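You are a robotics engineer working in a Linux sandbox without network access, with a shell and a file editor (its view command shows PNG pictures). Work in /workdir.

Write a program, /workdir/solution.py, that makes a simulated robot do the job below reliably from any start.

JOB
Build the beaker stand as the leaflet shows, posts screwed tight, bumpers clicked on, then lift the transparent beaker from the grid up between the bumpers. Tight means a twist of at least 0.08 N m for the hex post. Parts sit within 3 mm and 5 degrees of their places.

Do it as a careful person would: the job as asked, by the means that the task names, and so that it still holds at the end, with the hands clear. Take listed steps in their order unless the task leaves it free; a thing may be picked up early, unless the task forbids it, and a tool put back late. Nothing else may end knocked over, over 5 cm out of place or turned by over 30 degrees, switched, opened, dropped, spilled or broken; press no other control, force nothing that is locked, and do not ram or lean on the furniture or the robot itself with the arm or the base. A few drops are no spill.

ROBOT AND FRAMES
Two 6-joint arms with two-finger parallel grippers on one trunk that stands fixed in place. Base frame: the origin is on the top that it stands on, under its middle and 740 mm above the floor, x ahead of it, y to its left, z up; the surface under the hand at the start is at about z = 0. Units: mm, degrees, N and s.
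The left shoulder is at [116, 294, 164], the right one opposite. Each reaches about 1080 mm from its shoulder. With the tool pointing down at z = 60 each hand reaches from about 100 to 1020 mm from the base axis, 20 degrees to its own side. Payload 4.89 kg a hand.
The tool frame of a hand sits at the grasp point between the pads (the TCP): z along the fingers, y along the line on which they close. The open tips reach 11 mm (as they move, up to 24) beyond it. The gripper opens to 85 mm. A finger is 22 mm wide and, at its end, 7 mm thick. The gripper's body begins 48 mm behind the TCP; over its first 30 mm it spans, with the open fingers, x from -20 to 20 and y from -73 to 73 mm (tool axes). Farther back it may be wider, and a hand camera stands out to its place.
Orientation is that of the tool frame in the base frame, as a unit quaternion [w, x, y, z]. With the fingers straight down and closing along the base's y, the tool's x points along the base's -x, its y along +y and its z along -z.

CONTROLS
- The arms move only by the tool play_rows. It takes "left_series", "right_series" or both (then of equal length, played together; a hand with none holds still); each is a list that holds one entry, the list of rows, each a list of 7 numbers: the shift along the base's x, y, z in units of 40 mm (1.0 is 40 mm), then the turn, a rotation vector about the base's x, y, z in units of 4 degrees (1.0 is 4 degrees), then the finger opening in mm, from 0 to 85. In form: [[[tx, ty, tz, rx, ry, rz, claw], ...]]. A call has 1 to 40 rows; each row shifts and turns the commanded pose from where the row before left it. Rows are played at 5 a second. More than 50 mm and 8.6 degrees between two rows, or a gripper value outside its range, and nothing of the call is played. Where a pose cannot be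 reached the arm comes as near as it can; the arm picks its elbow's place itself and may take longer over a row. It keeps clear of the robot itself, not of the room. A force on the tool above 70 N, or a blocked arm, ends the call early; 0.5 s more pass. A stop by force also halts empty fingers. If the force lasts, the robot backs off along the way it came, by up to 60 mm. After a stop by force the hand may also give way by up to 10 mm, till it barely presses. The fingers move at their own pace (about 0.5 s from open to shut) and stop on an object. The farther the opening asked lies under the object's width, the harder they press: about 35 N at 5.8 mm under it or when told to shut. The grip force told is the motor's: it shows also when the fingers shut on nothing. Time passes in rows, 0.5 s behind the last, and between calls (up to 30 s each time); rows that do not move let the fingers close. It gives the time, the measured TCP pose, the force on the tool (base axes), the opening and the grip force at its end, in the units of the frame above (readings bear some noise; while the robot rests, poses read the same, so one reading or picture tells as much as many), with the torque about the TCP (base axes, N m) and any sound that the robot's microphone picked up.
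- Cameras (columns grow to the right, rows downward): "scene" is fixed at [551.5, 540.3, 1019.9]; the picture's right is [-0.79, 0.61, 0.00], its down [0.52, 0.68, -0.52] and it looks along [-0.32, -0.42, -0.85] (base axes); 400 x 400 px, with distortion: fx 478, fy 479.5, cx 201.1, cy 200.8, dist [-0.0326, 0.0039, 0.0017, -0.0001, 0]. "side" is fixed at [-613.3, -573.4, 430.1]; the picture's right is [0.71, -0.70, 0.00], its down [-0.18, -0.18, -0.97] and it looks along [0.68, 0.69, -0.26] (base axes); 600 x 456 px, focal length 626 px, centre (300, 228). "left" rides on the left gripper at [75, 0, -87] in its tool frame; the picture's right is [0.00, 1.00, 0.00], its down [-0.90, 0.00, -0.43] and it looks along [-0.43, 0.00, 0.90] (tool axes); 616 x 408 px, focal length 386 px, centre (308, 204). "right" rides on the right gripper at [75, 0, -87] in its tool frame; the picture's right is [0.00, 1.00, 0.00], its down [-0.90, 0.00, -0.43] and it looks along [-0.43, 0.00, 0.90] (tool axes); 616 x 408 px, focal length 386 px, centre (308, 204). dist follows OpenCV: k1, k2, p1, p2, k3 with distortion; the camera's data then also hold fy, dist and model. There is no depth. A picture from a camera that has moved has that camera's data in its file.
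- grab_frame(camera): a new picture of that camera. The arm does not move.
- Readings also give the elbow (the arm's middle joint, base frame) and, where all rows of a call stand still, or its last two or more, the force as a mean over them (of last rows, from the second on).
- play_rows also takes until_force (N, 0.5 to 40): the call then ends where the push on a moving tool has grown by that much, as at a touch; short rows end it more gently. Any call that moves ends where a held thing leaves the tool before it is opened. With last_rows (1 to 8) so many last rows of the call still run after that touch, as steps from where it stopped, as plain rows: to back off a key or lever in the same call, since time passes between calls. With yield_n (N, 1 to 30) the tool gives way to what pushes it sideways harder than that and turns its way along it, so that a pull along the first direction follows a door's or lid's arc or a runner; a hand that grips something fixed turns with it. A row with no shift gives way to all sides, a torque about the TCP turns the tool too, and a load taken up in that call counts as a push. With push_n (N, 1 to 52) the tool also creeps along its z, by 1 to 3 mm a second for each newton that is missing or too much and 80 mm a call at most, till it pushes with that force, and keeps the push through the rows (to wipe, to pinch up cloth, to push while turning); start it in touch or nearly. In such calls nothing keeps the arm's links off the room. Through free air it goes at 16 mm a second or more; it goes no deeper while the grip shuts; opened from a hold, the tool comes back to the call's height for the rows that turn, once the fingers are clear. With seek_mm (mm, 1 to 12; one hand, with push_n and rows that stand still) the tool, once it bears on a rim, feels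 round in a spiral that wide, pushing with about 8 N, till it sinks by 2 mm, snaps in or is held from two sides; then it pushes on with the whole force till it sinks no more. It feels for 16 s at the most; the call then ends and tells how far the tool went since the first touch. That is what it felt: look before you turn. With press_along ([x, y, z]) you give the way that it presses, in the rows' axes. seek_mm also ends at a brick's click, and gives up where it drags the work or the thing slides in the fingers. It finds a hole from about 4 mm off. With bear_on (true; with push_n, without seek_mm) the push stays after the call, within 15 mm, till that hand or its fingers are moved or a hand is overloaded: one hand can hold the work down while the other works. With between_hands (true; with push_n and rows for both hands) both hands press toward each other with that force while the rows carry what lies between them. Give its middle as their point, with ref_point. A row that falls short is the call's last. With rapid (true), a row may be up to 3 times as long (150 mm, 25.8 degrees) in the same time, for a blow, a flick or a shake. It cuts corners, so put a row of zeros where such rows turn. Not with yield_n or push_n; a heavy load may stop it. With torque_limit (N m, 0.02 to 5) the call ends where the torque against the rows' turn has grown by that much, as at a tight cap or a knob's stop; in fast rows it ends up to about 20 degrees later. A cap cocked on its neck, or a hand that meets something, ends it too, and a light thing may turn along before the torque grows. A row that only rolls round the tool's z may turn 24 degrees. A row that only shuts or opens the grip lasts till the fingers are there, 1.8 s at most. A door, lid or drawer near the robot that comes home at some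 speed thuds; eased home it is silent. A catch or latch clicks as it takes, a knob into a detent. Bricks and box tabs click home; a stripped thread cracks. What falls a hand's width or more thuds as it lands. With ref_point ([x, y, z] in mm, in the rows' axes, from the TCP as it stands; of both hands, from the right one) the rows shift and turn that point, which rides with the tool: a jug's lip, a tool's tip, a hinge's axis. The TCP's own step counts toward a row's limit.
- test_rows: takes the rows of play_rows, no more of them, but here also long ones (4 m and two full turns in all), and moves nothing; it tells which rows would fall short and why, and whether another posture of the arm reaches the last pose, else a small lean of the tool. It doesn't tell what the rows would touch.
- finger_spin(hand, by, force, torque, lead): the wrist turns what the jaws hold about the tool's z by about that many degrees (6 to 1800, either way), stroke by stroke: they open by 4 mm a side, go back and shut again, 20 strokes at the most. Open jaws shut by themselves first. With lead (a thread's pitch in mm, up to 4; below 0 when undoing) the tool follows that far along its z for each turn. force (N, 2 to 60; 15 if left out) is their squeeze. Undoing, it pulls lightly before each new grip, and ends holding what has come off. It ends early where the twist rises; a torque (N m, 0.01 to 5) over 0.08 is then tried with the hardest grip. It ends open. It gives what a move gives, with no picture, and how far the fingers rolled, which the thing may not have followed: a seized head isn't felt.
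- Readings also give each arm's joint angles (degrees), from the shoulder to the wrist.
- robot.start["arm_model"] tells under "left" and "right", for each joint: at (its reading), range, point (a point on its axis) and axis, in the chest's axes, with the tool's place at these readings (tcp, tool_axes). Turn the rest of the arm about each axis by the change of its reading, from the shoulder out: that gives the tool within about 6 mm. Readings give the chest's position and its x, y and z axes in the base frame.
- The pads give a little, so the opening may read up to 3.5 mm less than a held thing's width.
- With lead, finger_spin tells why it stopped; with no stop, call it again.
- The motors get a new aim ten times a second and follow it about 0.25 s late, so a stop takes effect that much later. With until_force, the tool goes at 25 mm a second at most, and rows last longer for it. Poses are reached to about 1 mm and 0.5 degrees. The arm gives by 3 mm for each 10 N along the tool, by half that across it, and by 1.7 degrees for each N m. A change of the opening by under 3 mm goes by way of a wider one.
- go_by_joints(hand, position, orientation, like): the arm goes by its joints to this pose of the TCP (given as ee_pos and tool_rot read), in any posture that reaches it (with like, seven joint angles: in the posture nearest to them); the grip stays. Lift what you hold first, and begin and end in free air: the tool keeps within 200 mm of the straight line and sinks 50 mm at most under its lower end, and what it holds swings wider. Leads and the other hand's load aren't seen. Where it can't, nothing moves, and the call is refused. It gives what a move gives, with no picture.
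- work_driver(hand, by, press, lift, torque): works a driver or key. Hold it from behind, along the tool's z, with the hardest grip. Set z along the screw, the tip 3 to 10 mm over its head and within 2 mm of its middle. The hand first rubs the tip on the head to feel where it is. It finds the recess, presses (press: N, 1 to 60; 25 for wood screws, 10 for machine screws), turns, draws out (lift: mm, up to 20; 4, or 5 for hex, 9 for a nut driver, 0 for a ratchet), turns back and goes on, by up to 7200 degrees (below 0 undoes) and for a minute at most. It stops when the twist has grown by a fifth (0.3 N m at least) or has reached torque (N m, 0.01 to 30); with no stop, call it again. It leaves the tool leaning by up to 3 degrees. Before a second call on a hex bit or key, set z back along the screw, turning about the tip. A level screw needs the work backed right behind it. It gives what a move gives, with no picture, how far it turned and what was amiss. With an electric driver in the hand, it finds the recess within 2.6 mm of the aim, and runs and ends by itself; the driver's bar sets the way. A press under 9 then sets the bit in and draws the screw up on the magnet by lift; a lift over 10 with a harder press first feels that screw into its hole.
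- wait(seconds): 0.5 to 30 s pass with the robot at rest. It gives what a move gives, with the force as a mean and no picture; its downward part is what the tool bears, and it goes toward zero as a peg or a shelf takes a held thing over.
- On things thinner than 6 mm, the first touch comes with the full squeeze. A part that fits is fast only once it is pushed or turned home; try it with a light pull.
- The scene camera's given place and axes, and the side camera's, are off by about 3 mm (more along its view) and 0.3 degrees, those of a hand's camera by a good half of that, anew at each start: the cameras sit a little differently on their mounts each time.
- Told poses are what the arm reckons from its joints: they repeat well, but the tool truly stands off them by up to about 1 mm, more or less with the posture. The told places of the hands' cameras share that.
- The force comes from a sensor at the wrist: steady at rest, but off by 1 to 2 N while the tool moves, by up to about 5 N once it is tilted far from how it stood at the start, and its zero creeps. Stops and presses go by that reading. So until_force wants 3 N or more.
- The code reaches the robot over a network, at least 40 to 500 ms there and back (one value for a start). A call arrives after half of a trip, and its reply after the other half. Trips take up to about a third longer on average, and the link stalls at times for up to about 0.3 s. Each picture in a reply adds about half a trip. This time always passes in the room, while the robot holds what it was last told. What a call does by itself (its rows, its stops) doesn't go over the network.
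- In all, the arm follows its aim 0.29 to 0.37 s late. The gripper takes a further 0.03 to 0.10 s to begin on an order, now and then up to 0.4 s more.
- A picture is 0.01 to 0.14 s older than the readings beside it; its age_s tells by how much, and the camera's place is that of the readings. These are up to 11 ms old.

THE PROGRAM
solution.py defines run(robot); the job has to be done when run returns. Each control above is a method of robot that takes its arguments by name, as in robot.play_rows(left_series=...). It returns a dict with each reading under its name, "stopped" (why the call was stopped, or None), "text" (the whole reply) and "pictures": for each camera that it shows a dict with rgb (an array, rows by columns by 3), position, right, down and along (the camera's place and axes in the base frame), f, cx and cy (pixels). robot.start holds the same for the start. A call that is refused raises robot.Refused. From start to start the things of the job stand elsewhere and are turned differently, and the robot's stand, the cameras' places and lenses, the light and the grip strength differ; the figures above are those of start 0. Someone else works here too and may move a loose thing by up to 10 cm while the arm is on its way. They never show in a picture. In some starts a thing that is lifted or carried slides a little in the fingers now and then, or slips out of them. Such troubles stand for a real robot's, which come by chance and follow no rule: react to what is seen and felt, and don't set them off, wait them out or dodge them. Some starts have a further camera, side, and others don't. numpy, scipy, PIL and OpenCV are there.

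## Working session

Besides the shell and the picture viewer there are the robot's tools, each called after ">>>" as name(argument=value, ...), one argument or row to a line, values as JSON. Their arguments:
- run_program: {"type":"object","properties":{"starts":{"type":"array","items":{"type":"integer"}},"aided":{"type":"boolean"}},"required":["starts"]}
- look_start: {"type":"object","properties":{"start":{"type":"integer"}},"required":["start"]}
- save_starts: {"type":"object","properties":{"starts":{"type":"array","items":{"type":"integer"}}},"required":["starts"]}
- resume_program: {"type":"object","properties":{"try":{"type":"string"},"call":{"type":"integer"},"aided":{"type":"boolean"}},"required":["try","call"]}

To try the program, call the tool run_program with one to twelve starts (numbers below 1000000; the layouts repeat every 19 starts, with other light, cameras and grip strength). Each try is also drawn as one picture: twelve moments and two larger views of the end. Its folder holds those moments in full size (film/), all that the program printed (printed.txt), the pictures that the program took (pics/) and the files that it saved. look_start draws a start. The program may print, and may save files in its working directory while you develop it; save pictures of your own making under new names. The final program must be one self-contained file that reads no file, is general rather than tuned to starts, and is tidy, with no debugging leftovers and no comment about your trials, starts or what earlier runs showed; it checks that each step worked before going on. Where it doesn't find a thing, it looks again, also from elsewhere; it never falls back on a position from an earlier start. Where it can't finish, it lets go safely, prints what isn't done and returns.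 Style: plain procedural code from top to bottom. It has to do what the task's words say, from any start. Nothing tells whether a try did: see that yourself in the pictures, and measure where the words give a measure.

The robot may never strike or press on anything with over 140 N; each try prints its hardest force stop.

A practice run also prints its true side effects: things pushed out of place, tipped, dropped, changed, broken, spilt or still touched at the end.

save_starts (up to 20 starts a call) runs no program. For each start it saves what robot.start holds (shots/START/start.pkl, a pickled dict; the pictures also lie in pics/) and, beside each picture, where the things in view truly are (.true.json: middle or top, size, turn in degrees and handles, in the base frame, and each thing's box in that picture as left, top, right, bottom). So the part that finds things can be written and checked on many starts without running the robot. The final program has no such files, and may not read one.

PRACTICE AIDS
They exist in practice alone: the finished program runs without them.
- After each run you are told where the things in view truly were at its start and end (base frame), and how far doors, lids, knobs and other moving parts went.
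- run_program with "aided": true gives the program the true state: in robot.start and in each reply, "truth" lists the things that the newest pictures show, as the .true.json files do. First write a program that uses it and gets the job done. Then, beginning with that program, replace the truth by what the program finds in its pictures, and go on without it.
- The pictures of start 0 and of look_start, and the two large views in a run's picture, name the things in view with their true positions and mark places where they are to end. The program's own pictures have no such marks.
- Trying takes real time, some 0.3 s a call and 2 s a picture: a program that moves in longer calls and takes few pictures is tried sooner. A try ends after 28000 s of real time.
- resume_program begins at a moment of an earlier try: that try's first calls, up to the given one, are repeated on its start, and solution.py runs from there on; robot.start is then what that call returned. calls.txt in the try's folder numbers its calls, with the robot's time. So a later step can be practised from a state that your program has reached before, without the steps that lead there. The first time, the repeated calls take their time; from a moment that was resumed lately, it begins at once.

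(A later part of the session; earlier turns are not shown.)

```bash
cd /workdir; ls runs | tail -20; wc -l src/*.py
```

```text
007_start9
008_start11
009_start11
010_start11
011_start11
012_start11
013_start11
014_start11
014_start6
015_start11
016_start1
016_start13
016_start2
016_start3
016_start4
016_start6
017_start13
017_start2
017_start3
017_start6
  146 src/a_base.py
   86 src/b_motion.py
  162 src/c_view.py
  191 src/d_outline.py
  111 src/e_parts.py
   88 src/f_deck.py
   40 src/g_beaker.py
  155 src/h_room.py
  183 src/i_look.py
  405 src/j_work.py
 1567 total
```

```bash
cd /workdir; cat src/a_base.py src/b_motion.py src/c_view.py
```

```text
"""Builds the beaker stand of the leaflet and lifts the beaker onto it.

Lengths are in mm and angles in degrees. A frame or pose is a pair (origin, rotation matrix).
A part is a dict with its kind, its frame and the score of the sighting. The frame of a post,
spacer, bumper or beaker sits under the middle of its foot; that of a deck on its top face.
"""
import cv2
import numpy as np
from scipy.optimize import least_squares
from scipy.spatial import cKDTree
from scipy.spatial.transform import Rotation

HANDS = ("left", "right")
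OTHER = {"left": "right", "right": "left"}
SIDE = {"left": 1, "right": -1}
UP = np.array([0.0, 0.0, 1.0])
DOWN = np.diag([-1.0, 1.0, -1.0])
CAMERA_AT = np.array([75.0, 0.0, -87.0])
CAMERA_LEAN = 25.5
OPEN = 85.0
SLIDE = 35.0        # the room left under a carried part, in case it slides in the fingers

PITCH = 12.7
PLATE_TOP = 12.7
PLATE_NODES = np.array([(i, j) for i in range(-6, 7) for j in range(-15, 7)])
DECK_NODES = np.array([(i, j) for i in range(-5, 6) for j in range(-5, 6)
                       if (abs(i), abs(j)) != (4, 4)])
CORNERS = 4 * PITCH * np.array([(1, -1), (1, 1), (-1, -1), (-1, 1)])
PINS = 41.9 * np.array([(1, 0), (0, 1), (0, -1), (-1, 0)])
MIDDLE = np.zeros((1, 2))

# The leaflet's steps in their order: where the parts go on the stand and how high above the base
# plate, the turns they may have there, and the height of the stud, pin or rim they pass on the way.
STEPS = {
    "hex post": dict(places=CORNERS, height=0.0, turns=range(30, 390, 60), peg=12.0),
    "plain deck": dict(places=MIDDLE, height=63.0, turns=(0, 180), peg=16.0),
    "spacer": dict(places=CORNERS, height=63.0, turns=range(0, 360, 15), peg=13.0),
    "pinned deck": dict(places=MIDDLE, height=126.0, turns=(0, 180), peg=9.0),
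    "bumper": dict(places=PINS, height=127.8, turns=range(0, 360, 15), peg=11.5),
    "beaker": dict(places=MIDDLE, height=126.0, turns=(45,), peg=23.0),
}
SMALL = ("hex post", "spacer", "bumper")
DECKS = ("plain deck", "pinned deck")

readings = {}                                       # the robot's latest readings
mount = {hand: np.zeros(6) for hand in HANDS}       # each hand camera's mounting error
stand = {}                                          # the stand's frame, as each hand reckons it
nudge = {hand: np.zeros(3) for hand in HANDS}       # where each hand feels the stand, less that
table = {}                                          # its bare spots and the fixed things on it
loose, fitted = [], []                              # the parts lying about and those built in
doubts = []                                         # the sightings that have led to nothing
jaws = {hand: OPEN for hand in HANDS}               # the opening last asked of each hand
held = {}                                           # the part in each hand, in the tool's frame


class Trouble(Exception):
    """A step that did not work out."""


# ---------------------------------------------------------------- geometry

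def unit(v):
    v = np.asarray(v, float)
    return v / np.maximum(np.linalg.norm(v, axis=-1, keepdims=True), 1e-9)


def turn(vector):
    return Rotation.from_rotvec(np.array(vector, float), degrees=True).as_matrix()


def turn_vector(matrix):
    return Rotation.from_matrix(matrix).as_rotvec(degrees=True)


def yawed(angle):
    return turn([0, 0, angle])


def heading(v):
    return np.degrees(np.arctan2(v[1], v[0]))


def wrapped(angle, period=360):
    return (angle + period / 2) % period - period / 2


def tilt(axis):
    return np.degrees(np.arccos(np.clip(axis[2], -1, 1)))


def swing(axis):
    """The rotation vector that takes the vertical to this axis."""
    return unit(np.cross(UP, axis)) * tilt(axis)


def lean_and_yaw(rot):
    lean = swing(-rot[:, 2])
    return lean, heading((turn(-lean) @ rot @ DOWN)[:, 0])


def at_height(point, z):
    return np.array([point[0], point[1], z], float)


def apart(first, second):
    """The level distance between two points."""
    return np.hypot(first[0] - second[0], first[1] - second[1])


def lifted(xy, z=0.0):
    xy = np.asarray(xy, float)
    return np.concatenate([xy, np.full(xy.shape[:-1] + (1,), z)], axis=-1)


def mesh(*ranges):
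    return np.stack(np.meshgrid(*ranges, indexing="ij"), axis=-1)


def grid(*ranges):
    return mesh(*ranges).reshape(-1, len(ranges))


def placed(frame, points):
    """Points given in a frame, in the base frame."""
    return frame[0] + np.asarray(points, float) @ frame[1].T


def within(frame, points):
    return (np.asarray(points, float) - frame[0]) @ frame[1]


def joined(outer, inner):
    """A frame that is given in the outer frame, in the base frame."""
    return placed(outer, inner[0]), outer[1] @ inner[1]


def inverse(frame):
    return -frame[0] @ frame[1], frame[1].T


def raised(pose, by):
    return pose[0] + by * UP, pose[1]


def backed(pose, by):
    return pose[0] - by * pose[1][:, 2], pose[1]


# ------------------------------------------------------------------ motion

def noted(reply):
    readings.update(reply)
    return reply


def tool(hand):
    w, x, y, z = readings[hand + "_tool_rot"]
    return np.array(readings[hand + "_ee_pos"], float), Rotation.from_quat([x, y, z, w]).as_matrix()


def arm_normal(hand, position, rot):
    """The level direction to the left of the plane in which the arm bends at this pose."""
    wrist = position - 242 * rot[:, 2] - readings["arm_model"][hand]["point"][0]
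    offset = np.degrees(np.arcsin(min(1, 127 / np.hypot(wrist[0], wrist[1]))))
    return yawed(heading(wrist) + SIDE[hand] * offset)[:, 1]


def wrist_roll(hand, position, rot):
    """About what the last joint reads at this pose."""
    across = arm_normal(hand, position, rot) @ rot
    return SIDE[hand] * np.degrees(np.arctan2(-across[0], across[1]))


def poses_between(hand, start, end, step, degrees):
    """Poses along a straight line, turning the way that the wrist's range allows."""
    (lean0, yaw0), (lean1, yaw1) = lean_and_yaw(start[1]), lean_and_yaw(end[1])
    shift = end[0] - start[0]
    roll = SIDE[hand] * (wrist_roll(hand, *end) - wrist_roll(hand, *start))
    spin = roll + wrapped(yaw1 - yaw0 - roll)
    angle = np.hypot(spin, np.linalg.norm(lean1 - lean0))
    count = max(1, int(np.ceil(max(np.linalg.norm(shift) / step, angle / degrees))))
    return [(start[0] + shift * s, turn(lean0 + (lean1 - lean0) * s) @ yawed(yaw0 + spin * s) @ DOWN)
            for s in np.linspace(0, 1, count + 1)]


def still(hand, count):
    return [[0.0] * 6 + [float(jaws[hand])]] * count


def rows_through(hand, poses, step, degrees):
    """The rows that take the tool through these poses, with a halt at each."""
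    rows = []
    for start, end in zip([tool(hand)] + poses, poses):
        way = poses_between(hand, start, end, step, degrees)
        rows += [[*((b[0] - a[0]) / 40).tolist(), *(turn_vector(b[1] @ a[1].T) / 4).tolist(), float(jaws[hand])]
                 for a, b in zip(way, way[1:])] + still(hand, 1)
    return rows


def play(robot, hand, rows, **options):
    """Plays the rows and makes sure that the hand has not lost what it holds."""
    for first in range(0, len(rows), 40):
        reply = noted(robot.play_rows(**{hand + "_series": [rows[first:first + 40]]}, **options))
        if hand in held and reply[hand + "_opening"] < 0.6 * held[hand]["width"]:
            raise Trouble(f"the {held.pop(hand)['kind']} slipped out of the fingers")
        if reply["stopped"]:
            break
    return reply


def set_jaws(robot, hand, opening):
    """Opens or shuts the fingers and returns the opening that they come to."""
    jaws[hand] = opening
    return play(robot, hand, still(hand, 3))[hand + "_opening"]


def move(robot, hand, poses, step=40.0, degrees=8.0, **options):
    reply = play(robot, hand, rows_through(hand, poses, step, degrees), **options)
    if np.linalg.norm(tool(hand)[0] - poses[-1][0]) > 4:
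        raise Trouble(f"the {hand} hand stopped short: {reply['stopped'] or 'it is held back'}")


def in_reach(robot, hand, poses):
    reply = robot.test_rows(**{hand + "_series": [rows_through(hand, poses, 200, 40)]})
    return "every row is in reach" in reply["text"]


def camera_pose(target, distance, yaw, lean=0.0):
    """The tool pose whose camera looks at the target, leaning forward by that much."""
    rot = yawed(yaw) @ turn([0, CAMERA_LEAN - lean, 0]) @ DOWN
    along = rot @ turn([0, -CAMERA_LEAN, 0]) @ UP
    return np.asarray(target, float) - distance * along - rot @ CAMERA_AT, rot


# ---------------------------------------------------------------- pictures

def mounted(view, error):
    """The view with its camera's place corrected by a mounting error (mm, degrees)."""
    eye, axes = view["told"]
    return dict(view, eye=eye + error[:3] @ axes, axes=turn(error[3:]) @ axes)


def view_of(hand, reply):
    picture = reply["pictures"][hand]
    axes = Rotation.from_matrix([picture[name] for name in ("right", "down", "along")]).as_matrix()
    view = dict(hand=hand, rgb=np.asarray(picture["rgb"], np.float32), f=picture["f"],
                centre=np.array([picture["cx"], picture["cy"]]) - 0.5,
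                told=(np.array(picture["position"], float), axes))
    return mounted(view, mount[hand])


def look(robot, hand):
    return with_edges(view_of(hand, noted(robot.grab_frame(camera=hand))), readings[hand + "_opening"])


def project(view, points):
    local = (np.asarray(points) - view["eye"]) @ view["axes"].T
    return view["centre"] + view["f"] * local[..., :2] / np.maximum(local[..., 2:], 1e-3)


def sample(image, pixels):
    """The image's values at these pixels; zero outside."""
    flat = np.asarray(pixels, np.float32).reshape(-1, 2)
    padded = np.zeros((-(-len(flat) // 1024) * 1024, 2), np.float32)
    padded[:len(flat)] = np.clip(flat, -5, 5000)
    values = cv2.remap(image, padded.reshape(-1, 1024, 2), None, cv2.INTER_LINEAR)
    values = values.reshape(len(padded), -1)[:len(flat)]
    return values.reshape(np.shape(pixels)[:-1] + image.shape[2:])


# ------------------------------------------------------- perforated plates

def dark_holes(view, frame, reach):
    """Middles (mm, in the frame's plane) of the hole-sized dark spots around its origin."""
    steps = np.arange(-reach, reach, 0.5)
    pixels = project(view, placed(frame, lifted(mesh(steps, steps))))
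    grey = cv2.GaussianBlur(sample(view["rgb"].mean(axis=2), pixels), (0, 0), 1.0)
    ground = cv2.morphologyEx(grey, cv2.MORPH_CLOSE, np.ones((15, 15), np.uint8))
    dark = (ground - grey) / (ground + 8)
    blob = cv2.GaussianBlur(dark, (0, 0), 3.0) - cv2.GaussianBlur(dark, (0, 0), 7.0)
    peaks = np.argwhere((blob == cv2.dilate(blob, np.ones((13, 13), np.uint8))) & (blob > 0.03))
    window = mesh(np.arange(-7, 8), np.arange(-7, 8))
    holes = []
    for i, j in peaks[((peaks >= 7) & (peaks < len(steps) - 7)).all(axis=1)]:
        patch = dark[i - 7:i + 8, j - 7:j + 8]
        weight = np.clip(patch / patch.max() - 0.3, 0, 0.4)
        middle = (weight[..., None] * window).sum(axis=(0, 1)) / weight.sum()
        holes.append(((i, j) + middle) * 0.5 - reach)
    return np.reshape(holes, (-1, 2))


def grown_lattice(holes, seed, steps):
    """Indices and whole-number coordinates of the holes in one lattice with the seed."""
    coords = (holes - holes[seed]) @ np.linalg.inv(steps)
    members = np.array([seed])
    for radius in (1.5, 2.3, 3.2, 4.5, 6, 8, 11, 15, 20, 26):
        nodes = np.round(coords)
        near = np.flatnonzero((np.abs(coords - nodes).max(axis=1) < 0.11)
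                              & (np.linalg.norm(nodes, axis=1) < radius))
        company = cKDTree(nodes[near]).query_ball_point(nodes[near], 1.5, return_length=True)
        members = near[company >= 4]
        if len(members) < 5:
            break
        mapping, _ = cv2.findHomography(holes[members], nodes[members])
        if mapping is None:
            break
        coords = cv2.perspectiveTransform(holes[None], mapping)[0]
    return members, np.round(coords[members])


def fitted_frame(view, frame, points, pixels):
    """The frame near this one in which these points show at these pixels."""
    def moved(x):
        return frame[0] + x[:3], turn(x[3:]) @ frame[1]

    def misfit(x):
        return (project(view, placed(moved(x), points)) - pixels).ravel()

    return moved(least_squares(misfit, np.zeros(6), loss="soft_l1", f_scale=0.4).x)


def lattices(view, frame, reach):
    """The hole lattices near the frame's plane, largest first: frame, nodes and pixels of each."""
    holes = dark_holes(view, frame, reach)
    if len(holes) < 16:
        return []
    distance, index = cKDTree(holes).query(holes, 5)
    offsets = holes[index[:, 1:]] - holes[:, None]
    seeds = ((np.abs(distance[:, 1:] - PITCH) < 3).all(axis=1)
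             & (np.linalg.norm(offsets.sum(axis=1), axis=1) < 1.2))
    found = []
    while seeds.any():
        seed = np.argmax(seeds)
        seeds[seed] = False
        first = offsets[seed, 0]
        second = offsets[seed, np.argmax(offsets[seed] @ [-first[1], first[0]])]
        if abs(unit(first) @ unit(second)) > 0.25:
            continue
        members, nodes = grown_lattice(holes, seed, np.array([first, second]))
        if len(members) < 16:
            continue
        seeds[members] = False
        pixels = project(view, placed(frame, lifted(holes[members])))
        guess = placed(frame, lifted(holes[seed])), frame[1] @ yawed(heading(first))
        found.append((fitted_frame(view, guess, lifted(nodes * PITCH), pixels), nodes, pixels))
    return sorted(found, key=lambda lattice: -len(lattice[1]))


def matched_holes(view, frame, nodes, reach):
    """The holes of a plate that lies within half a pitch of the frame: points and pixels."""
    points, pixels = np.zeros((0, 3)), np.zeros((0, 2))
    for own, own_nodes, own_pixels in lattices(view, frame, reach):
        local = within(frame, placed(own, lifted(own_nodes * PITCH)))
        whole = np.round(local[:, :2] / PITCH)
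        good = ((cKDTree(nodes).query(whole)[0] == 0) & (np.abs(local[:, 2]) < 8)
                & (np.abs(local[:, :2] - whole * PITCH).max(axis=1) < 5.5))
        if good.mean() > 0.8:
            points = np.vstack([points, lifted(whole[good] * PITCH)])
            pixels = np.vstack([pixels, own_pixels[good]])
    return points, pixels


def plate_in(view, near):
    """The frame of the stand, from the base plate's rows of holes and its end with the studs."""
    for (origin, rot), nodes, _ in lattices(view, (at_height(near, PLATE_TOP), np.eye(3)), 330):
        if tilt(rot[:, 2]) > 4 or abs(origin[2] - PLATE_TOP) > 10:
            continue
        frame = origin, yawed(wrapped(heading(rot[:, 0]), 90))
        whole = np.round(within(frame, placed((origin, rot), lifted(nodes * PITCH)))[:, :2] / PITCH)
        rows, columns = [values[counts >= 4] for values, counts in
                         (np.unique(whole[:, k], return_counts=True) for k in (0, 1))]
        if len(rows) and len(columns) > 12 and np.ptp(rows) == 12:
            middle = placed(frame, lifted(PITCH * np.array([rows.min() + 6, columns.max() - 6])))
            return middle, frame[1]
    return None


def calibrate(hand, views, frame):
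    """Fits the hand camera's mounting error and the stand's frame to views of the base plate."""
    seen = [(view, *matched_holes(view, frame, PLATE_NODES, 200)) for view in views]
    seen = [item for item in seen if len(item[1]) >= 30]
    if len(seen) < 3:
        raise Trouble("the base plate does not show well enough")

    def plate(x):
        return frame[0] + x[6:9], yawed(x[9]) @ frame[1]

    def misfit(x):
        errors = [(project(mounted(view, x[:6]), placed(plate(x), points)) - pixels).ravel()
                  / np.sqrt(len(points)) / 0.6 for view, points, pixels in seen]
        return np.concatenate(errors + [x[:3] / 2, x[3:6] / 0.2, [(plate(x)[0][2] - PLATE_TOP) / 0.7]])

    x = least_squares(misfit, np.zeros(10)).x
    mount[hand], stand[hand] = x[:6], plate(x)
```

```bash
cd /workdir; cat src/d_outline.py src/e_parts.py src/f_deck.py src/g_beaker.py
```

```text
# ---------------------------------------------------------------- outlines

def tip_reach(opening):
    """How far the finger tips reach beyond the TCP."""
    return np.sqrt(57.15 ** 2 - (opening / 2 - 4.9) ** 2) - 32


def finger_sections(opening):
    """Cross-sections of one finger from its tip back: z, half width in x, least and most y."""
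    tip, inner = tip_reach(opening), opening / 2
    outer = 62 + opening * 11 / 85
    return [(tip, 11, inner, inner + 7), (tip - 17, 11, inner, inner + 9),
            (tip - 37, 14, inner, inner + 23), (tip - 48, 16, inner + 1, inner + 33),
            (-48, 20, 6 + inner / 2, outer - 4), (-78, 20, 0, outer)]


def unhidden(view, opening):
    """1 where the fingers leave the camera's view free."""
    mask = np.ones(view["rgb"].shape[:2], np.uint8)
    in_tool = dict(view, eye=CAMERA_AT, axes=(turn([0, -CAMERA_LEAN, 0]) @ yawed(90)).T)
    in_tool = mounted(dict(in_tool, told=(in_tool["eye"], in_tool["axes"])), mount[view["hand"]])
    sections = finger_sections(opening)
    for side in (-1, 1):
        for pair in zip(sections, sections[1:]):
            corners = [(x, side * y, z) for z, half, *ys in pair for x in (-half, half) for y in ys]
            pixels = np.round(project(in_tool, corners)).astype(np.int32)
            cv2.fillConvexPoly(mask, cv2.convexHull(pixels), 0)
    return cv2.erode(mask, np.ones((5, 5), np.uint8), borderValue=0).astype(np.float32)


def with_edges(view, opening):
    """Adds the edge directions (as doubled angles, sharp and spread out) and the colour maps."""
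    logs = np.log(cv2.GaussianBlur(view["rgb"], (0, 0), 0.8) + 12)
    dx, dy = (cv2.Sobel(logs, -1, k, 1 - k, scale=0.125) for k in (1, 0))
    doubled = np.dstack([(dx * dx - dy * dy).mean(axis=2), 2 * (dx * dy).mean(axis=2)])
    energy = (dx * dx + dy * dy).mean(axis=2)
    floor = max(0.008 ** 2, 6 * np.percentile(energy, 30))
    edges = doubled / (floor + cv2.dilate(energy, np.ones((3, 3), np.uint8)))[..., None]
    edges *= (energy / (cv2.dilate(energy, np.ones((3, 3), np.uint8)) + 1e-12))[..., None] ** 0.5
    free = unhidden(view, opening)
    red, green, blue = np.moveaxis(logs, 2, 0)
    table = np.clip((green - (red + blue) / 2 - 0.13) / 0.08, 0, 1) * np.clip((green - red - 0.08) / 0.08, 0, 1)
    brass = np.clip(((red + green) / 2 - blue - 0.3) / 0.2, 0, 1) * np.clip((red - green + 0.25) / 0.1, 0, 1)
    navy = np.clip((blue - red - 0.35) / 0.2, 0, 1) * np.clip((blue - green - 0.12) / 0.15, 0, 1)
    steel = (1 - table) * (1 - brass) * (1 - navy)
    dark = steel * np.clip((np.percentile(green, 70) - green - 0.15) / 0.2, 0, 1)
    colours = dict(table=table, brass=brass, navy=navy, steel=steel, dark=dark)
    return dict(view, sharp=np.dstack([edges, free]),
                soft=np.dstack([2 * cv2.GaussianBlur(edges, (0, 0), 1.5), free]),
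                colours={name: np.dstack([share * free, free]) for name, share in colours.items()})


def pieces(start, end, normals, section):
    """An edge cut into short pieces: middle, extent, the normals of its two faces and the
    section of the outline that it counts for."""
    start, end = np.array(start, float), np.array(end, float)
    count = max(1, round(np.linalg.norm(end - start) / 5))
    return [[start + (end - start) * (k + 0.5) / count, (end - start) / count, *normals, (section, 0, 0)]
            for k in range(count)]


def round_outline(profile):
    """Edges of a turned body, given as (height, radius, section), for an eye on its x side."""
    edges, slopes = [], [(-1.0, 0.0)]
    for (h0, r0, _), (h1, r1, section) in zip(profile, profile[1:]):
        slopes.append(unit([r0 - r1, h1 - h0]))
        if h1 > h0:
            for side in (-1, 1):
                edges += pieces((0, side * r0, h0), (0, side * r1, h1), [(1, 0, 0)] * 2,
                                SIDES if h0 == 0 else section)
    slopes.append((1.0, 0.0))
    for (height, radius, section), below, above in zip(profile, slopes, slopes[1:]):
        if below[0] > above[0] + 0.1 or (height > 0 and below[0] == -1):
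            continue
        count, smooth = max(8, round(radius * 1.8)), np.dot(below, above) > 0.75
        for angle in (np.arange(count) + 0.5) * 360 / count:
            out, along = yawed(angle).T[:2]
            edges.append([radius * out + height * UP, along * radius * 2 * np.pi / count,
                          below[0] * UP + below[1] * out, above[0] * UP + above[1] * out,
                          (section, smooth, 0)])
    return np.array(edges)


def hexagon_outline(flats, height):
    edges = []
    for angle in range(0, 360, 60):
        face, next_face = yawed(angle)[:, 0], yawed(angle + 60)[:, 0]
        first, second = (yawed(angle + k)[:, 0] * flats / np.sqrt(3) for k in (-30, 30))
        edges += pieces(first, second, [face, -UP], FOOT)
        edges += pieces(first + height * UP, second + height * UP, [face, UP], SHOULDER)
        edges += pieces(second, second + height * UP, [face, next_face], SIDES)
    return np.array(edges)


SIDES, FOOT, SHOULDER, TIP = range(4)
STUD = [(60, 4, TIP), (73, 4, TIP), (76, 2.8, TIP)]
KINDS = {
    "hex post": dict(colour="steel", width=19.0, radius=10.2, body=60.0, length=76.0,
                     rough=round_outline([(0, 10.2, FOOT), (60, 10.2, SHOULDER)] + STUD),
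                     round=round_outline(STUD), facets=hexagon_outline(19.0, 60.0)),
    "spacer": dict(colour="brass", width=18.0, radius=9.0, body=60.0, length=69.0,
                   round=round_outline([(0, 9, FOOT), (60, 9, SHOULDER), (60, 4, TIP), (65, 4, TIP),
                                        (69, 2.2, TIP)])),
    "bumper": dict(colour="navy", width=16.5, radius=8.2, body=16.5, length=21.0,
                   round=round_outline([(0, 8.2, FOOT), (16.5, 8.2, SHOULDER), (21, 5.2, TIP)])),
    "handle": dict(colour="dark", width=16.0, radius=8.0, body=43.0, length=43.0,
                   round=round_outline([(0, 8, FOOT), (43, 8, SHOULDER)])),
}


def edge_sums(view, edges, origins, rots, layer):
    """For each pose and section of the edges: how much the picture bears out, and how much shows."""
    origins = ((origins - view["eye"]) @ view["axes"].T).astype(np.float32)
    rots = (view["axes"] @ rots).astype(np.float32)
    middle, extent, first, second = (np.moveaxis(rots @ edges[:, k].T.astype(np.float32), 1, 0)
                                     for k in range(4))
    middle += origins.T[..., None]
    first, second = (first * middle).sum(axis=0) < 0, (second * middle).sum(axis=0) < 0
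    facing = np.where(edges[:, 4, 1] > 0, first ^ second, first | second)
    depth = np.maximum(middle[2], 1)
    x, y = middle[:2] / depth
    dx, dy = extent[0] - x * extent[2], extent[1] - y * extent[2]
    square = dx * dx + dy * dy + 1e-9
    seen = sample(view[layer], np.stack([x, y], axis=-1) * view["f"] + view["centre"])
    weight = np.sqrt(square) * facing * seen[..., 2]
    agreement = ((dy * dy - dx * dx) * seen[..., 0] - 2 * dx * dy * seen[..., 1]) / square
    sections = (edges[:, 4, :1] == np.arange(4)).astype(np.float32)
    return np.array([(agreement * weight) @ sections, weight @ sections])


def outline_sums(view, kind, origins, rots, layer):
    shape = KINDS[kind]
    axis = rots[:, :, 2]
    across = unit(np.cross(axis, view["eye"] - origins) + 1e-6)
    facing = np.stack([np.cross(across, axis), across, axis], axis=2)
    if layer == "soft" and "rough" in shape:
        return edge_sums(view, shape["rough"], origins, facing, layer)
    sums = edge_sums(view, shape["round"], origins, facing, layer)
    if "facets" in shape:
        sums += edge_sums(view, shape["facets"], origins, rots, layer)
    return sums


def shown(view, points):
    """Whether the points lie in the picture and clear of the fingers."""
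    return sample(view["sharp"], project(view, points))[..., 2] > 0.5


def outline_match(views, kind, origins, rots, layer="sharp"):
    """How well the views bear out all sections of the part's outline, for each pose."""
    total = np.zeros((2, len(origins), 4))
    middles = origins + rots[:, :, 2] * KINDS[kind]["length"] / 2
    for view in views:
        some = shown(view, middles) | shown(view, origins)
        if some.any():
            total[:, some] += outline_sums(view, kind, origins[some], rots[some], layer)
    overall = total[0].sum(axis=1) / (total[1].sum(axis=1) + KINDS[kind]["length"])
    shares = (total[0] + 6 * overall[:, None]) / (total[1] + 12)
    return np.exp(np.log(np.maximum(shares, -0.05) + 0.1).mean(axis=1)) - 0.1


def colour_match(views, kind, origins, axes):
    """The share of the part's axis that shows in its colour, for each pose."""
    shape = KINDS[kind]
    shares = (0.5, 0.9, 1.0, 1.12) if kind == "hex post" else (0.2, 0.55, 0.9)  # its sides mirror the table
    points = origins[:, None] + axes[:, None] * shape["body"] * np.array(shares)[:, None]
    total = sum(sample(view["colours"][shape["colour"]], project(view, points)).sum(axis=1)
                for view in views)
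    return total[:, 0] / (total[:, 1] + 0.5)


def best_pose(score, frame, spread, pivot=(0, 0, 0), rounds=10, count=150):
    """Climbs to the best scoring frame nearby by random search. The spread is a matrix whose
    rows are typical changes: a shift in mm and a turn in degrees about a point in the frame."""
    chance = np.random.default_rng(0)
    middle, scatter = np.zeros(len(spread)), np.eye(len(spread))
    best = middle
    for _ in range(rounds):
        tries = middle + chance.standard_normal((count, len(spread))) @ scatter
        tries[0] = best
        change = tries @ spread
        rots = Rotation.from_rotvec(change[:, 3:], degrees=True).as_matrix() @ frame[1]
        origins = frame[0] + change[:, :3] + (frame[1] - rots) @ pivot
        scores = score(origins, rots)
        order = np.argsort(-scores)
        elite, best = tries[order[:count // 8]], tries[order[0]]
        spreading = 0.7 * np.atleast_2d(np.cov(elite.T)) + 0.3 * scatter.T @ scatter
        middle, scatter = elite.mean(axis=0), np.linalg.cholesky(spreading).T
    return (origins[order[0]], rots[order[0]]), scores[order[0]]


# ---------------------------------------------------- finding the small parts

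def middle_of(part):
    return placed(part["frame"], UP * KINDS[part["kind"]]["length"] / 2)


def is_upright(part):
    return tilt(part["frame"][1][:, 2]) < 12


def along_axes(axes):
    """Rotations whose z lies along these axes and whose y is level."""
    level = unit(np.cross(UP, axes) + [0, 1e-6, 0])
    return np.stack([np.cross(level, axes), level, axes], axis=-1)


def upright_guesses(views, kind, spots, floors):
    origins = np.vstack([lifted(spots, z) for z in floors])
    origins = origins[colour_match(views, kind, origins, UP[None]) > 0.5]
    return origins, np.tile(np.eye(3), (len(origins), 1, 1))


def tumbled_guesses(views, kind, spots, floors):
    """Poses of a short part on its side or head wherever its colour shows."""
    shape = KINDS[kind]
    middles = np.vstack([lifted(spots, z + shape["radius"]) for z in floors])
    middles = middles[colour_match(views, kind, middles, 0 * UP[None]) > 0.8]
    axes = np.array([yawed(angle)[:, 0] for angle in range(0, 360, 20)] + [-UP])
    origins = middles[:, None] - axes * shape["length"] / 2
    return origins.reshape(-1, 3), np.tile(along_axes(axes), (len(middles), 1, 1))


def lying_guesses(views, kind, spots, floors):
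    """Poses of a post that lies or leans beside a straight line in a picture."""
    shape, area = KINDS[kind], cKDTree(spots)
    heights = [(z + 9, z + 9) for z in floors] + [(12, 20), (20, 12), (12, 28), (28, 12)]
    origins, axes = [np.zeros((0, 3))], [np.zeros((0, 3))]
    for view in views:
        grey = (view["rgb"][..., 0] ** 0.7 * 5).astype(np.uint8)
        lines = cv2.createLineSegmentDetector().detect(grey)[0]
        if lines is None:
            continue
        pixels = lines.reshape(-1, 2, 2)
        rays = lifted((pixels - view["centre"]) / view["f"], 1.0) @ view["axes"]
        for zs in heights:
            ends = view["eye"] + rays * ((zs - view["eye"][2]) / np.minimum(rays[..., 2], -0.1))[..., None]
            length = np.linalg.norm(ends[:, 1] - ends[:, 0], axis=1)
            ends = ends[(length > 25) & (length < 75) & (area.query(ends.mean(axis=1)[:, :2])[0] < 15)]
            middle, axis = ends.mean(axis=1), unit(ends[:, 1] - ends[:, 0])
            across = unit(np.cross(axis, middle - view["eye"]))
            for side, slide, sense in grid((-1, 1), (-12, -6, 0, 6, 12), (-1, 1)):
                origins.append(middle + side * shape["radius"] * across
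                               + axis * (slide - sense * shape["body"] / 2))
                axes.append(sense * axis)
    origins, axes = np.vstack(origins), np.vstack(axes)
    good = (colour_match(views, kind, origins, axes) > 0.5) & (np.abs(axes[:, 2]) < 0.5)
    return origins[good], along_axes(axes[good])


def refined(views, kind, frame, reach=2.0):
    """The part whose outline fits the views best near this frame, with its score."""
    shape, axis = KINDS[kind], frame[1][:, 2]
    spread = np.hstack([np.eye(3) * reach, np.zeros((3, 3))])
    if abs(axis[2]) < 0.98:
        spread = np.vstack([spread, np.hstack([np.zeros((2, 3)), frame[1].T[:2] * 2 * reach])])
    pivot = UP * shape["length"] / 2
    frame, _ = best_pose(lambda o, r: outline_match(views, kind, o, r, "soft"), frame, spread, pivot, 6, 100)
    spread = spread * 0.6 / reach
    if "facets" in shape:
        rots = np.array([frame[1] @ yawed(angle) for angle in range(0, 60, 3)])
        frame = frame[0], rots[np.argmax(outline_match(views, kind, np.tile(frame[0], (20, 1)), rots))]
        spread = np.vstack([spread, [0, 0, 0, *(4 * frame[1][:, 2])]])
    frame, score = best_pose(lambda o, r: outline_match(views, kind, o, r), frame, spread, pivot)
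    colour = colour_match(views, kind, frame[0][None], frame[1][None, :, 2])[0]
    return dict(kind=kind, frame=frame, score=score * min(1.0, colour / 0.6))


def best_of(views, kind, guesses, count):
    """The parts that the most promising of the guessed poses lead to."""
    origins, rots = guesses
    scores = np.concatenate([np.zeros(0)] + [
        outline_match(views, kind, origins[k:k + 4000], rots[k:k + 4000], "soft")
        for k in range(0, len(origins), 4000)])
    middles = origins + rots[:, :, 2] * KINDS[kind]["length"] / 2
    parts = []
    while len(parts) < count and (scores > 0.1).any():
        k = np.argmax(scores)
        parts.append(refined(views, kind, (origins[k], rots[k])))
        scores[(np.linalg.norm(middles - middles[k], axis=1) < 14) & (rots[:, :, 2] @ rots[k, :, 2] > 0.5)] = 0
    return parts


def axis_points(part, count=7):
    return placed(part["frame"], np.linspace(0.1, 0.9, count)[:, None] * UP * KINDS[part["kind"]]["length"])


def distinct(parts):
    """The best of those parts that take up the same room, best first."""
    kept = []
    for part in sorted(parts, key=lambda part: -part["score"]):
        if all(cKDTree(axis_points(other)).query(axis_points(part))[0].min() > 14 for other in kept):
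            kept.append(part)
    return kept


def find_parts(views, kind, spots, floors, count):
    fallen = tumbled_guesses if kind == "bumper" else lying_guesses
    return distinct(best_of(views, kind, upright_guesses(views, kind, spots, floors), count)
                    + best_of(views, kind, fallen(views, kind, spots, floors), 2 * count))


# --------------------------------------------------------- finding the decks

DECK_HALF, DECK_THICK, TAB_THICK, TAB_HALF, TAB_HIGH = 69.85, 3.0, 3.0, 35.5, 14.5


def deck_edges():
    """The edges of a deck: its rim and round holes, its square holes, its tabs on the x sides."""
    rim, holes, tabs = [], [], []
    for quarter in range(4):
        rot = yawed(90 * quarter)
        rim += pieces(rot @ [DECK_HALF, -DECK_HALF, 0], rot @ [DECK_HALF, DECK_HALF, 0], [UP, UP], SIDES)
        for angle in range(0, 360, 30):
            out, along = yawed(angle).T[:2]
            rim.append([lifted(CORNERS[quarter]) + 4.6 * out, 2.4 * along, UP, UP, (FOOT, 0, 0)])
        out, along = rot.T[:2]
        for middle in lifted(DECK_NODES * PITCH) + 2.3 * out:
            holes.append([middle, 4 * along, UP, UP, (SHOULDER, 0, 0)])
            holes.append([middle - DECK_THICK * UP, 4 * along, -out, -out, (SHOULDER, 0, 0)])
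    for side in (-1, 1):
        for x, face in ((DECK_HALF - TAB_THICK, -1), (DECK_HALF, 1)):
            normal = (side * face, 0, 0)
            tabs += pieces((side * x, -TAB_HALF, TAB_HIGH), (side * x, TAB_HALF, TAB_HIGH), [UP, normal], SIDES)
            for y in (-TAB_HALF, TAB_HALF):
                tabs += pieces((side * x, y, 0), (side * x, y, TAB_HIGH), [normal, (0, y, 0)], FOOT)
    return np.array(rim), np.array(rim + holes), np.array(tabs)


DECK_RIM, DECK_FACE, DECK_TABS = deck_edges()


def edge_share(views, edges, frame):
    total = sum(edge_sums(view, edges, frame[0][None], frame[1][None], "soft") for view in views)[:, 0, :2]
    return (total[0] / (total[1] + 10)).mean()


def deck_match(views, origins, rots, layer):
    total = np.zeros((2, len(origins), 4))
    for view in views:
        if shown(view, placed((origins[0], rots[0]), lifted(CORNERS))).any():
            total += edge_sums(view, DECK_FACE, origins, rots, layer)
    shares = (total[0] / (total[1] + 10))[:, :3]
    return np.exp(np.log(np.maximum(shares, -0.05) + 0.1).mean(axis=1)) - 0.1


def decks_in(view, near, reach):
    """The frames of the decks near this frame; which sides have the tabs is left open."""
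    decks = []
    for frame, nodes, pixels in lattices(view, near, reach):
        if len(nodes) < 25:
            continue
        middles = grid(*(np.arange(nodes[:, k].max() - 7, nodes[:, k].min() + 8) for k in (0, 1)))
        inside = [(np.abs(nodes - middle) <= 5).all(axis=1) for middle in middles]
        rated = [(edge_share([view], DECK_RIM, (placed(frame, lifted(middle * PITCH)), frame[1]))
                  - 0.02 * (~own).sum(), k) for k, (middle, own) in enumerate(zip(middles, inside))
                 if own.mean() > 0.9]
        if rated and max(rated)[0] > 0.12:
            k = max(rated)[1]
            own = nodes - middles[k]
            square = cKDTree(DECK_NODES).query(own)[0] == 0
            guess = placed(frame, lifted(middles[k] * PITCH)), frame[1]
            decks.append(fitted_frame(view, guess, lifted(own[square] * PITCH), pixels[square]))
    return decks


def with_tabs(views, frame):
    """Which of the two decks it is, and its frame with the x axis toward a tab."""
    frames = [frame, (frame[0], frame[1] @ yawed(90))]
    points = grid((-68.5, 68.5), (-25, -10, 10, 25), (8, 14))
    navy = [sum(sample(view["colours"]["navy"], project(view, placed(each, points))).sum(axis=0)
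                for view in views) for each in frames]
    navy = [blue / (seen + 1) for blue, seen in navy]
    if max(navy) > 0.3:
        return dict(kind="pinned deck", frame=frames[np.argmax(navy)])
    return dict(kind="plain deck", frame=max(frames, key=lambda each: edge_share(views, DECK_TABS, each)))


def find_decks(views, middle, reach, heights):
    frames = [frame for view in views for z in heights for frame in
              decks_in(view, (at_height(view["eye"] if reach > 330 else middle, z), np.eye(3)), min(reach, 330))]
    frames.sort(key=lambda frame: -deck_match(views, frame[0][None], frame[1][None], "soft")[0])
    decks = []
    for frame in frames:
        if all(np.linalg.norm(frame[0] - deck["frame"][0]) > 45 for deck in decks):
            frame, score = best_pose(lambda o, r: deck_match(views, o, r, "sharp"), frame, np.eye(6) * 0.4, rounds=8, count=80)
            decks.append(dict(with_tabs(views, frame), score=score))
    return decks


# -------------------------------------------------------- finding the beaker

def rim_edges():
    """The lip of the beaker, whose foot is the origin and whose spout points along x."""
    edges = []
    for radius, section in ((38.0, SIDES), (34.8, FOOT)):
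        for angle in range(45, 320, 6):
            out, along = yawed(angle).T[:2]
            edges.append([radius * out + 81 * UP, 4 * along, UP, UP, (section, 0, 0)])
    return np.array(edges)


BEAKER_RIM, HANDLE_FOOT = rim_edges(), np.array([-65.0, 0.0, 34.0])


def rim_match(views, origins, rots, layer):
    total = sum(edge_sums(view, BEAKER_RIM, origins, rots, layer) for view in views).sum(axis=2)
    return np.maximum(total[0] / (total[1] + 100), 0)


def beaker_match(views, origins, rots, layer):
    handle = outline_match(views, "handle", origins + rots @ HANDLE_FOOT, rots, layer)
    return np.sqrt(rim_match(views, origins, rots, layer) * np.maximum(handle, 0))


def find_beaker(views, spots, floors):
    """The likeliest beaker, from its dark handle and the lip beside it, as a list of one or none."""
    guesses = upright_guesses(views, "handle", spots, np.add(floors, HANDLE_FOOT[2]))
    rots = np.array([yawed(angle) for angle in np.arange(0, 360, 1.5)])
    spread = np.diag([1.0, 1.0, 1.0, 0, 0, 1.0])[[0, 1, 2, 5]]
    found = []
    for handle in best_of(views, "handle", guesses, 8):
        origins = handle["frame"][0] - rots @ HANDLE_FOOT
        k = np.argmax(beaker_match(views, origins, rots, "soft"))
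        frame, _ = best_pose(lambda o, r: beaker_match(views, o, r, "soft"), (origins[k], rots[k]), spread)
        frame, score = best_pose(lambda o, r: beaker_match(views, o, r, "sharp"), frame, spread / 2)
        found.append(dict(kind="beaker", frame=frame, score=score))
    return sorted(found, key=lambda beaker: -beaker["score"])[:1]
```

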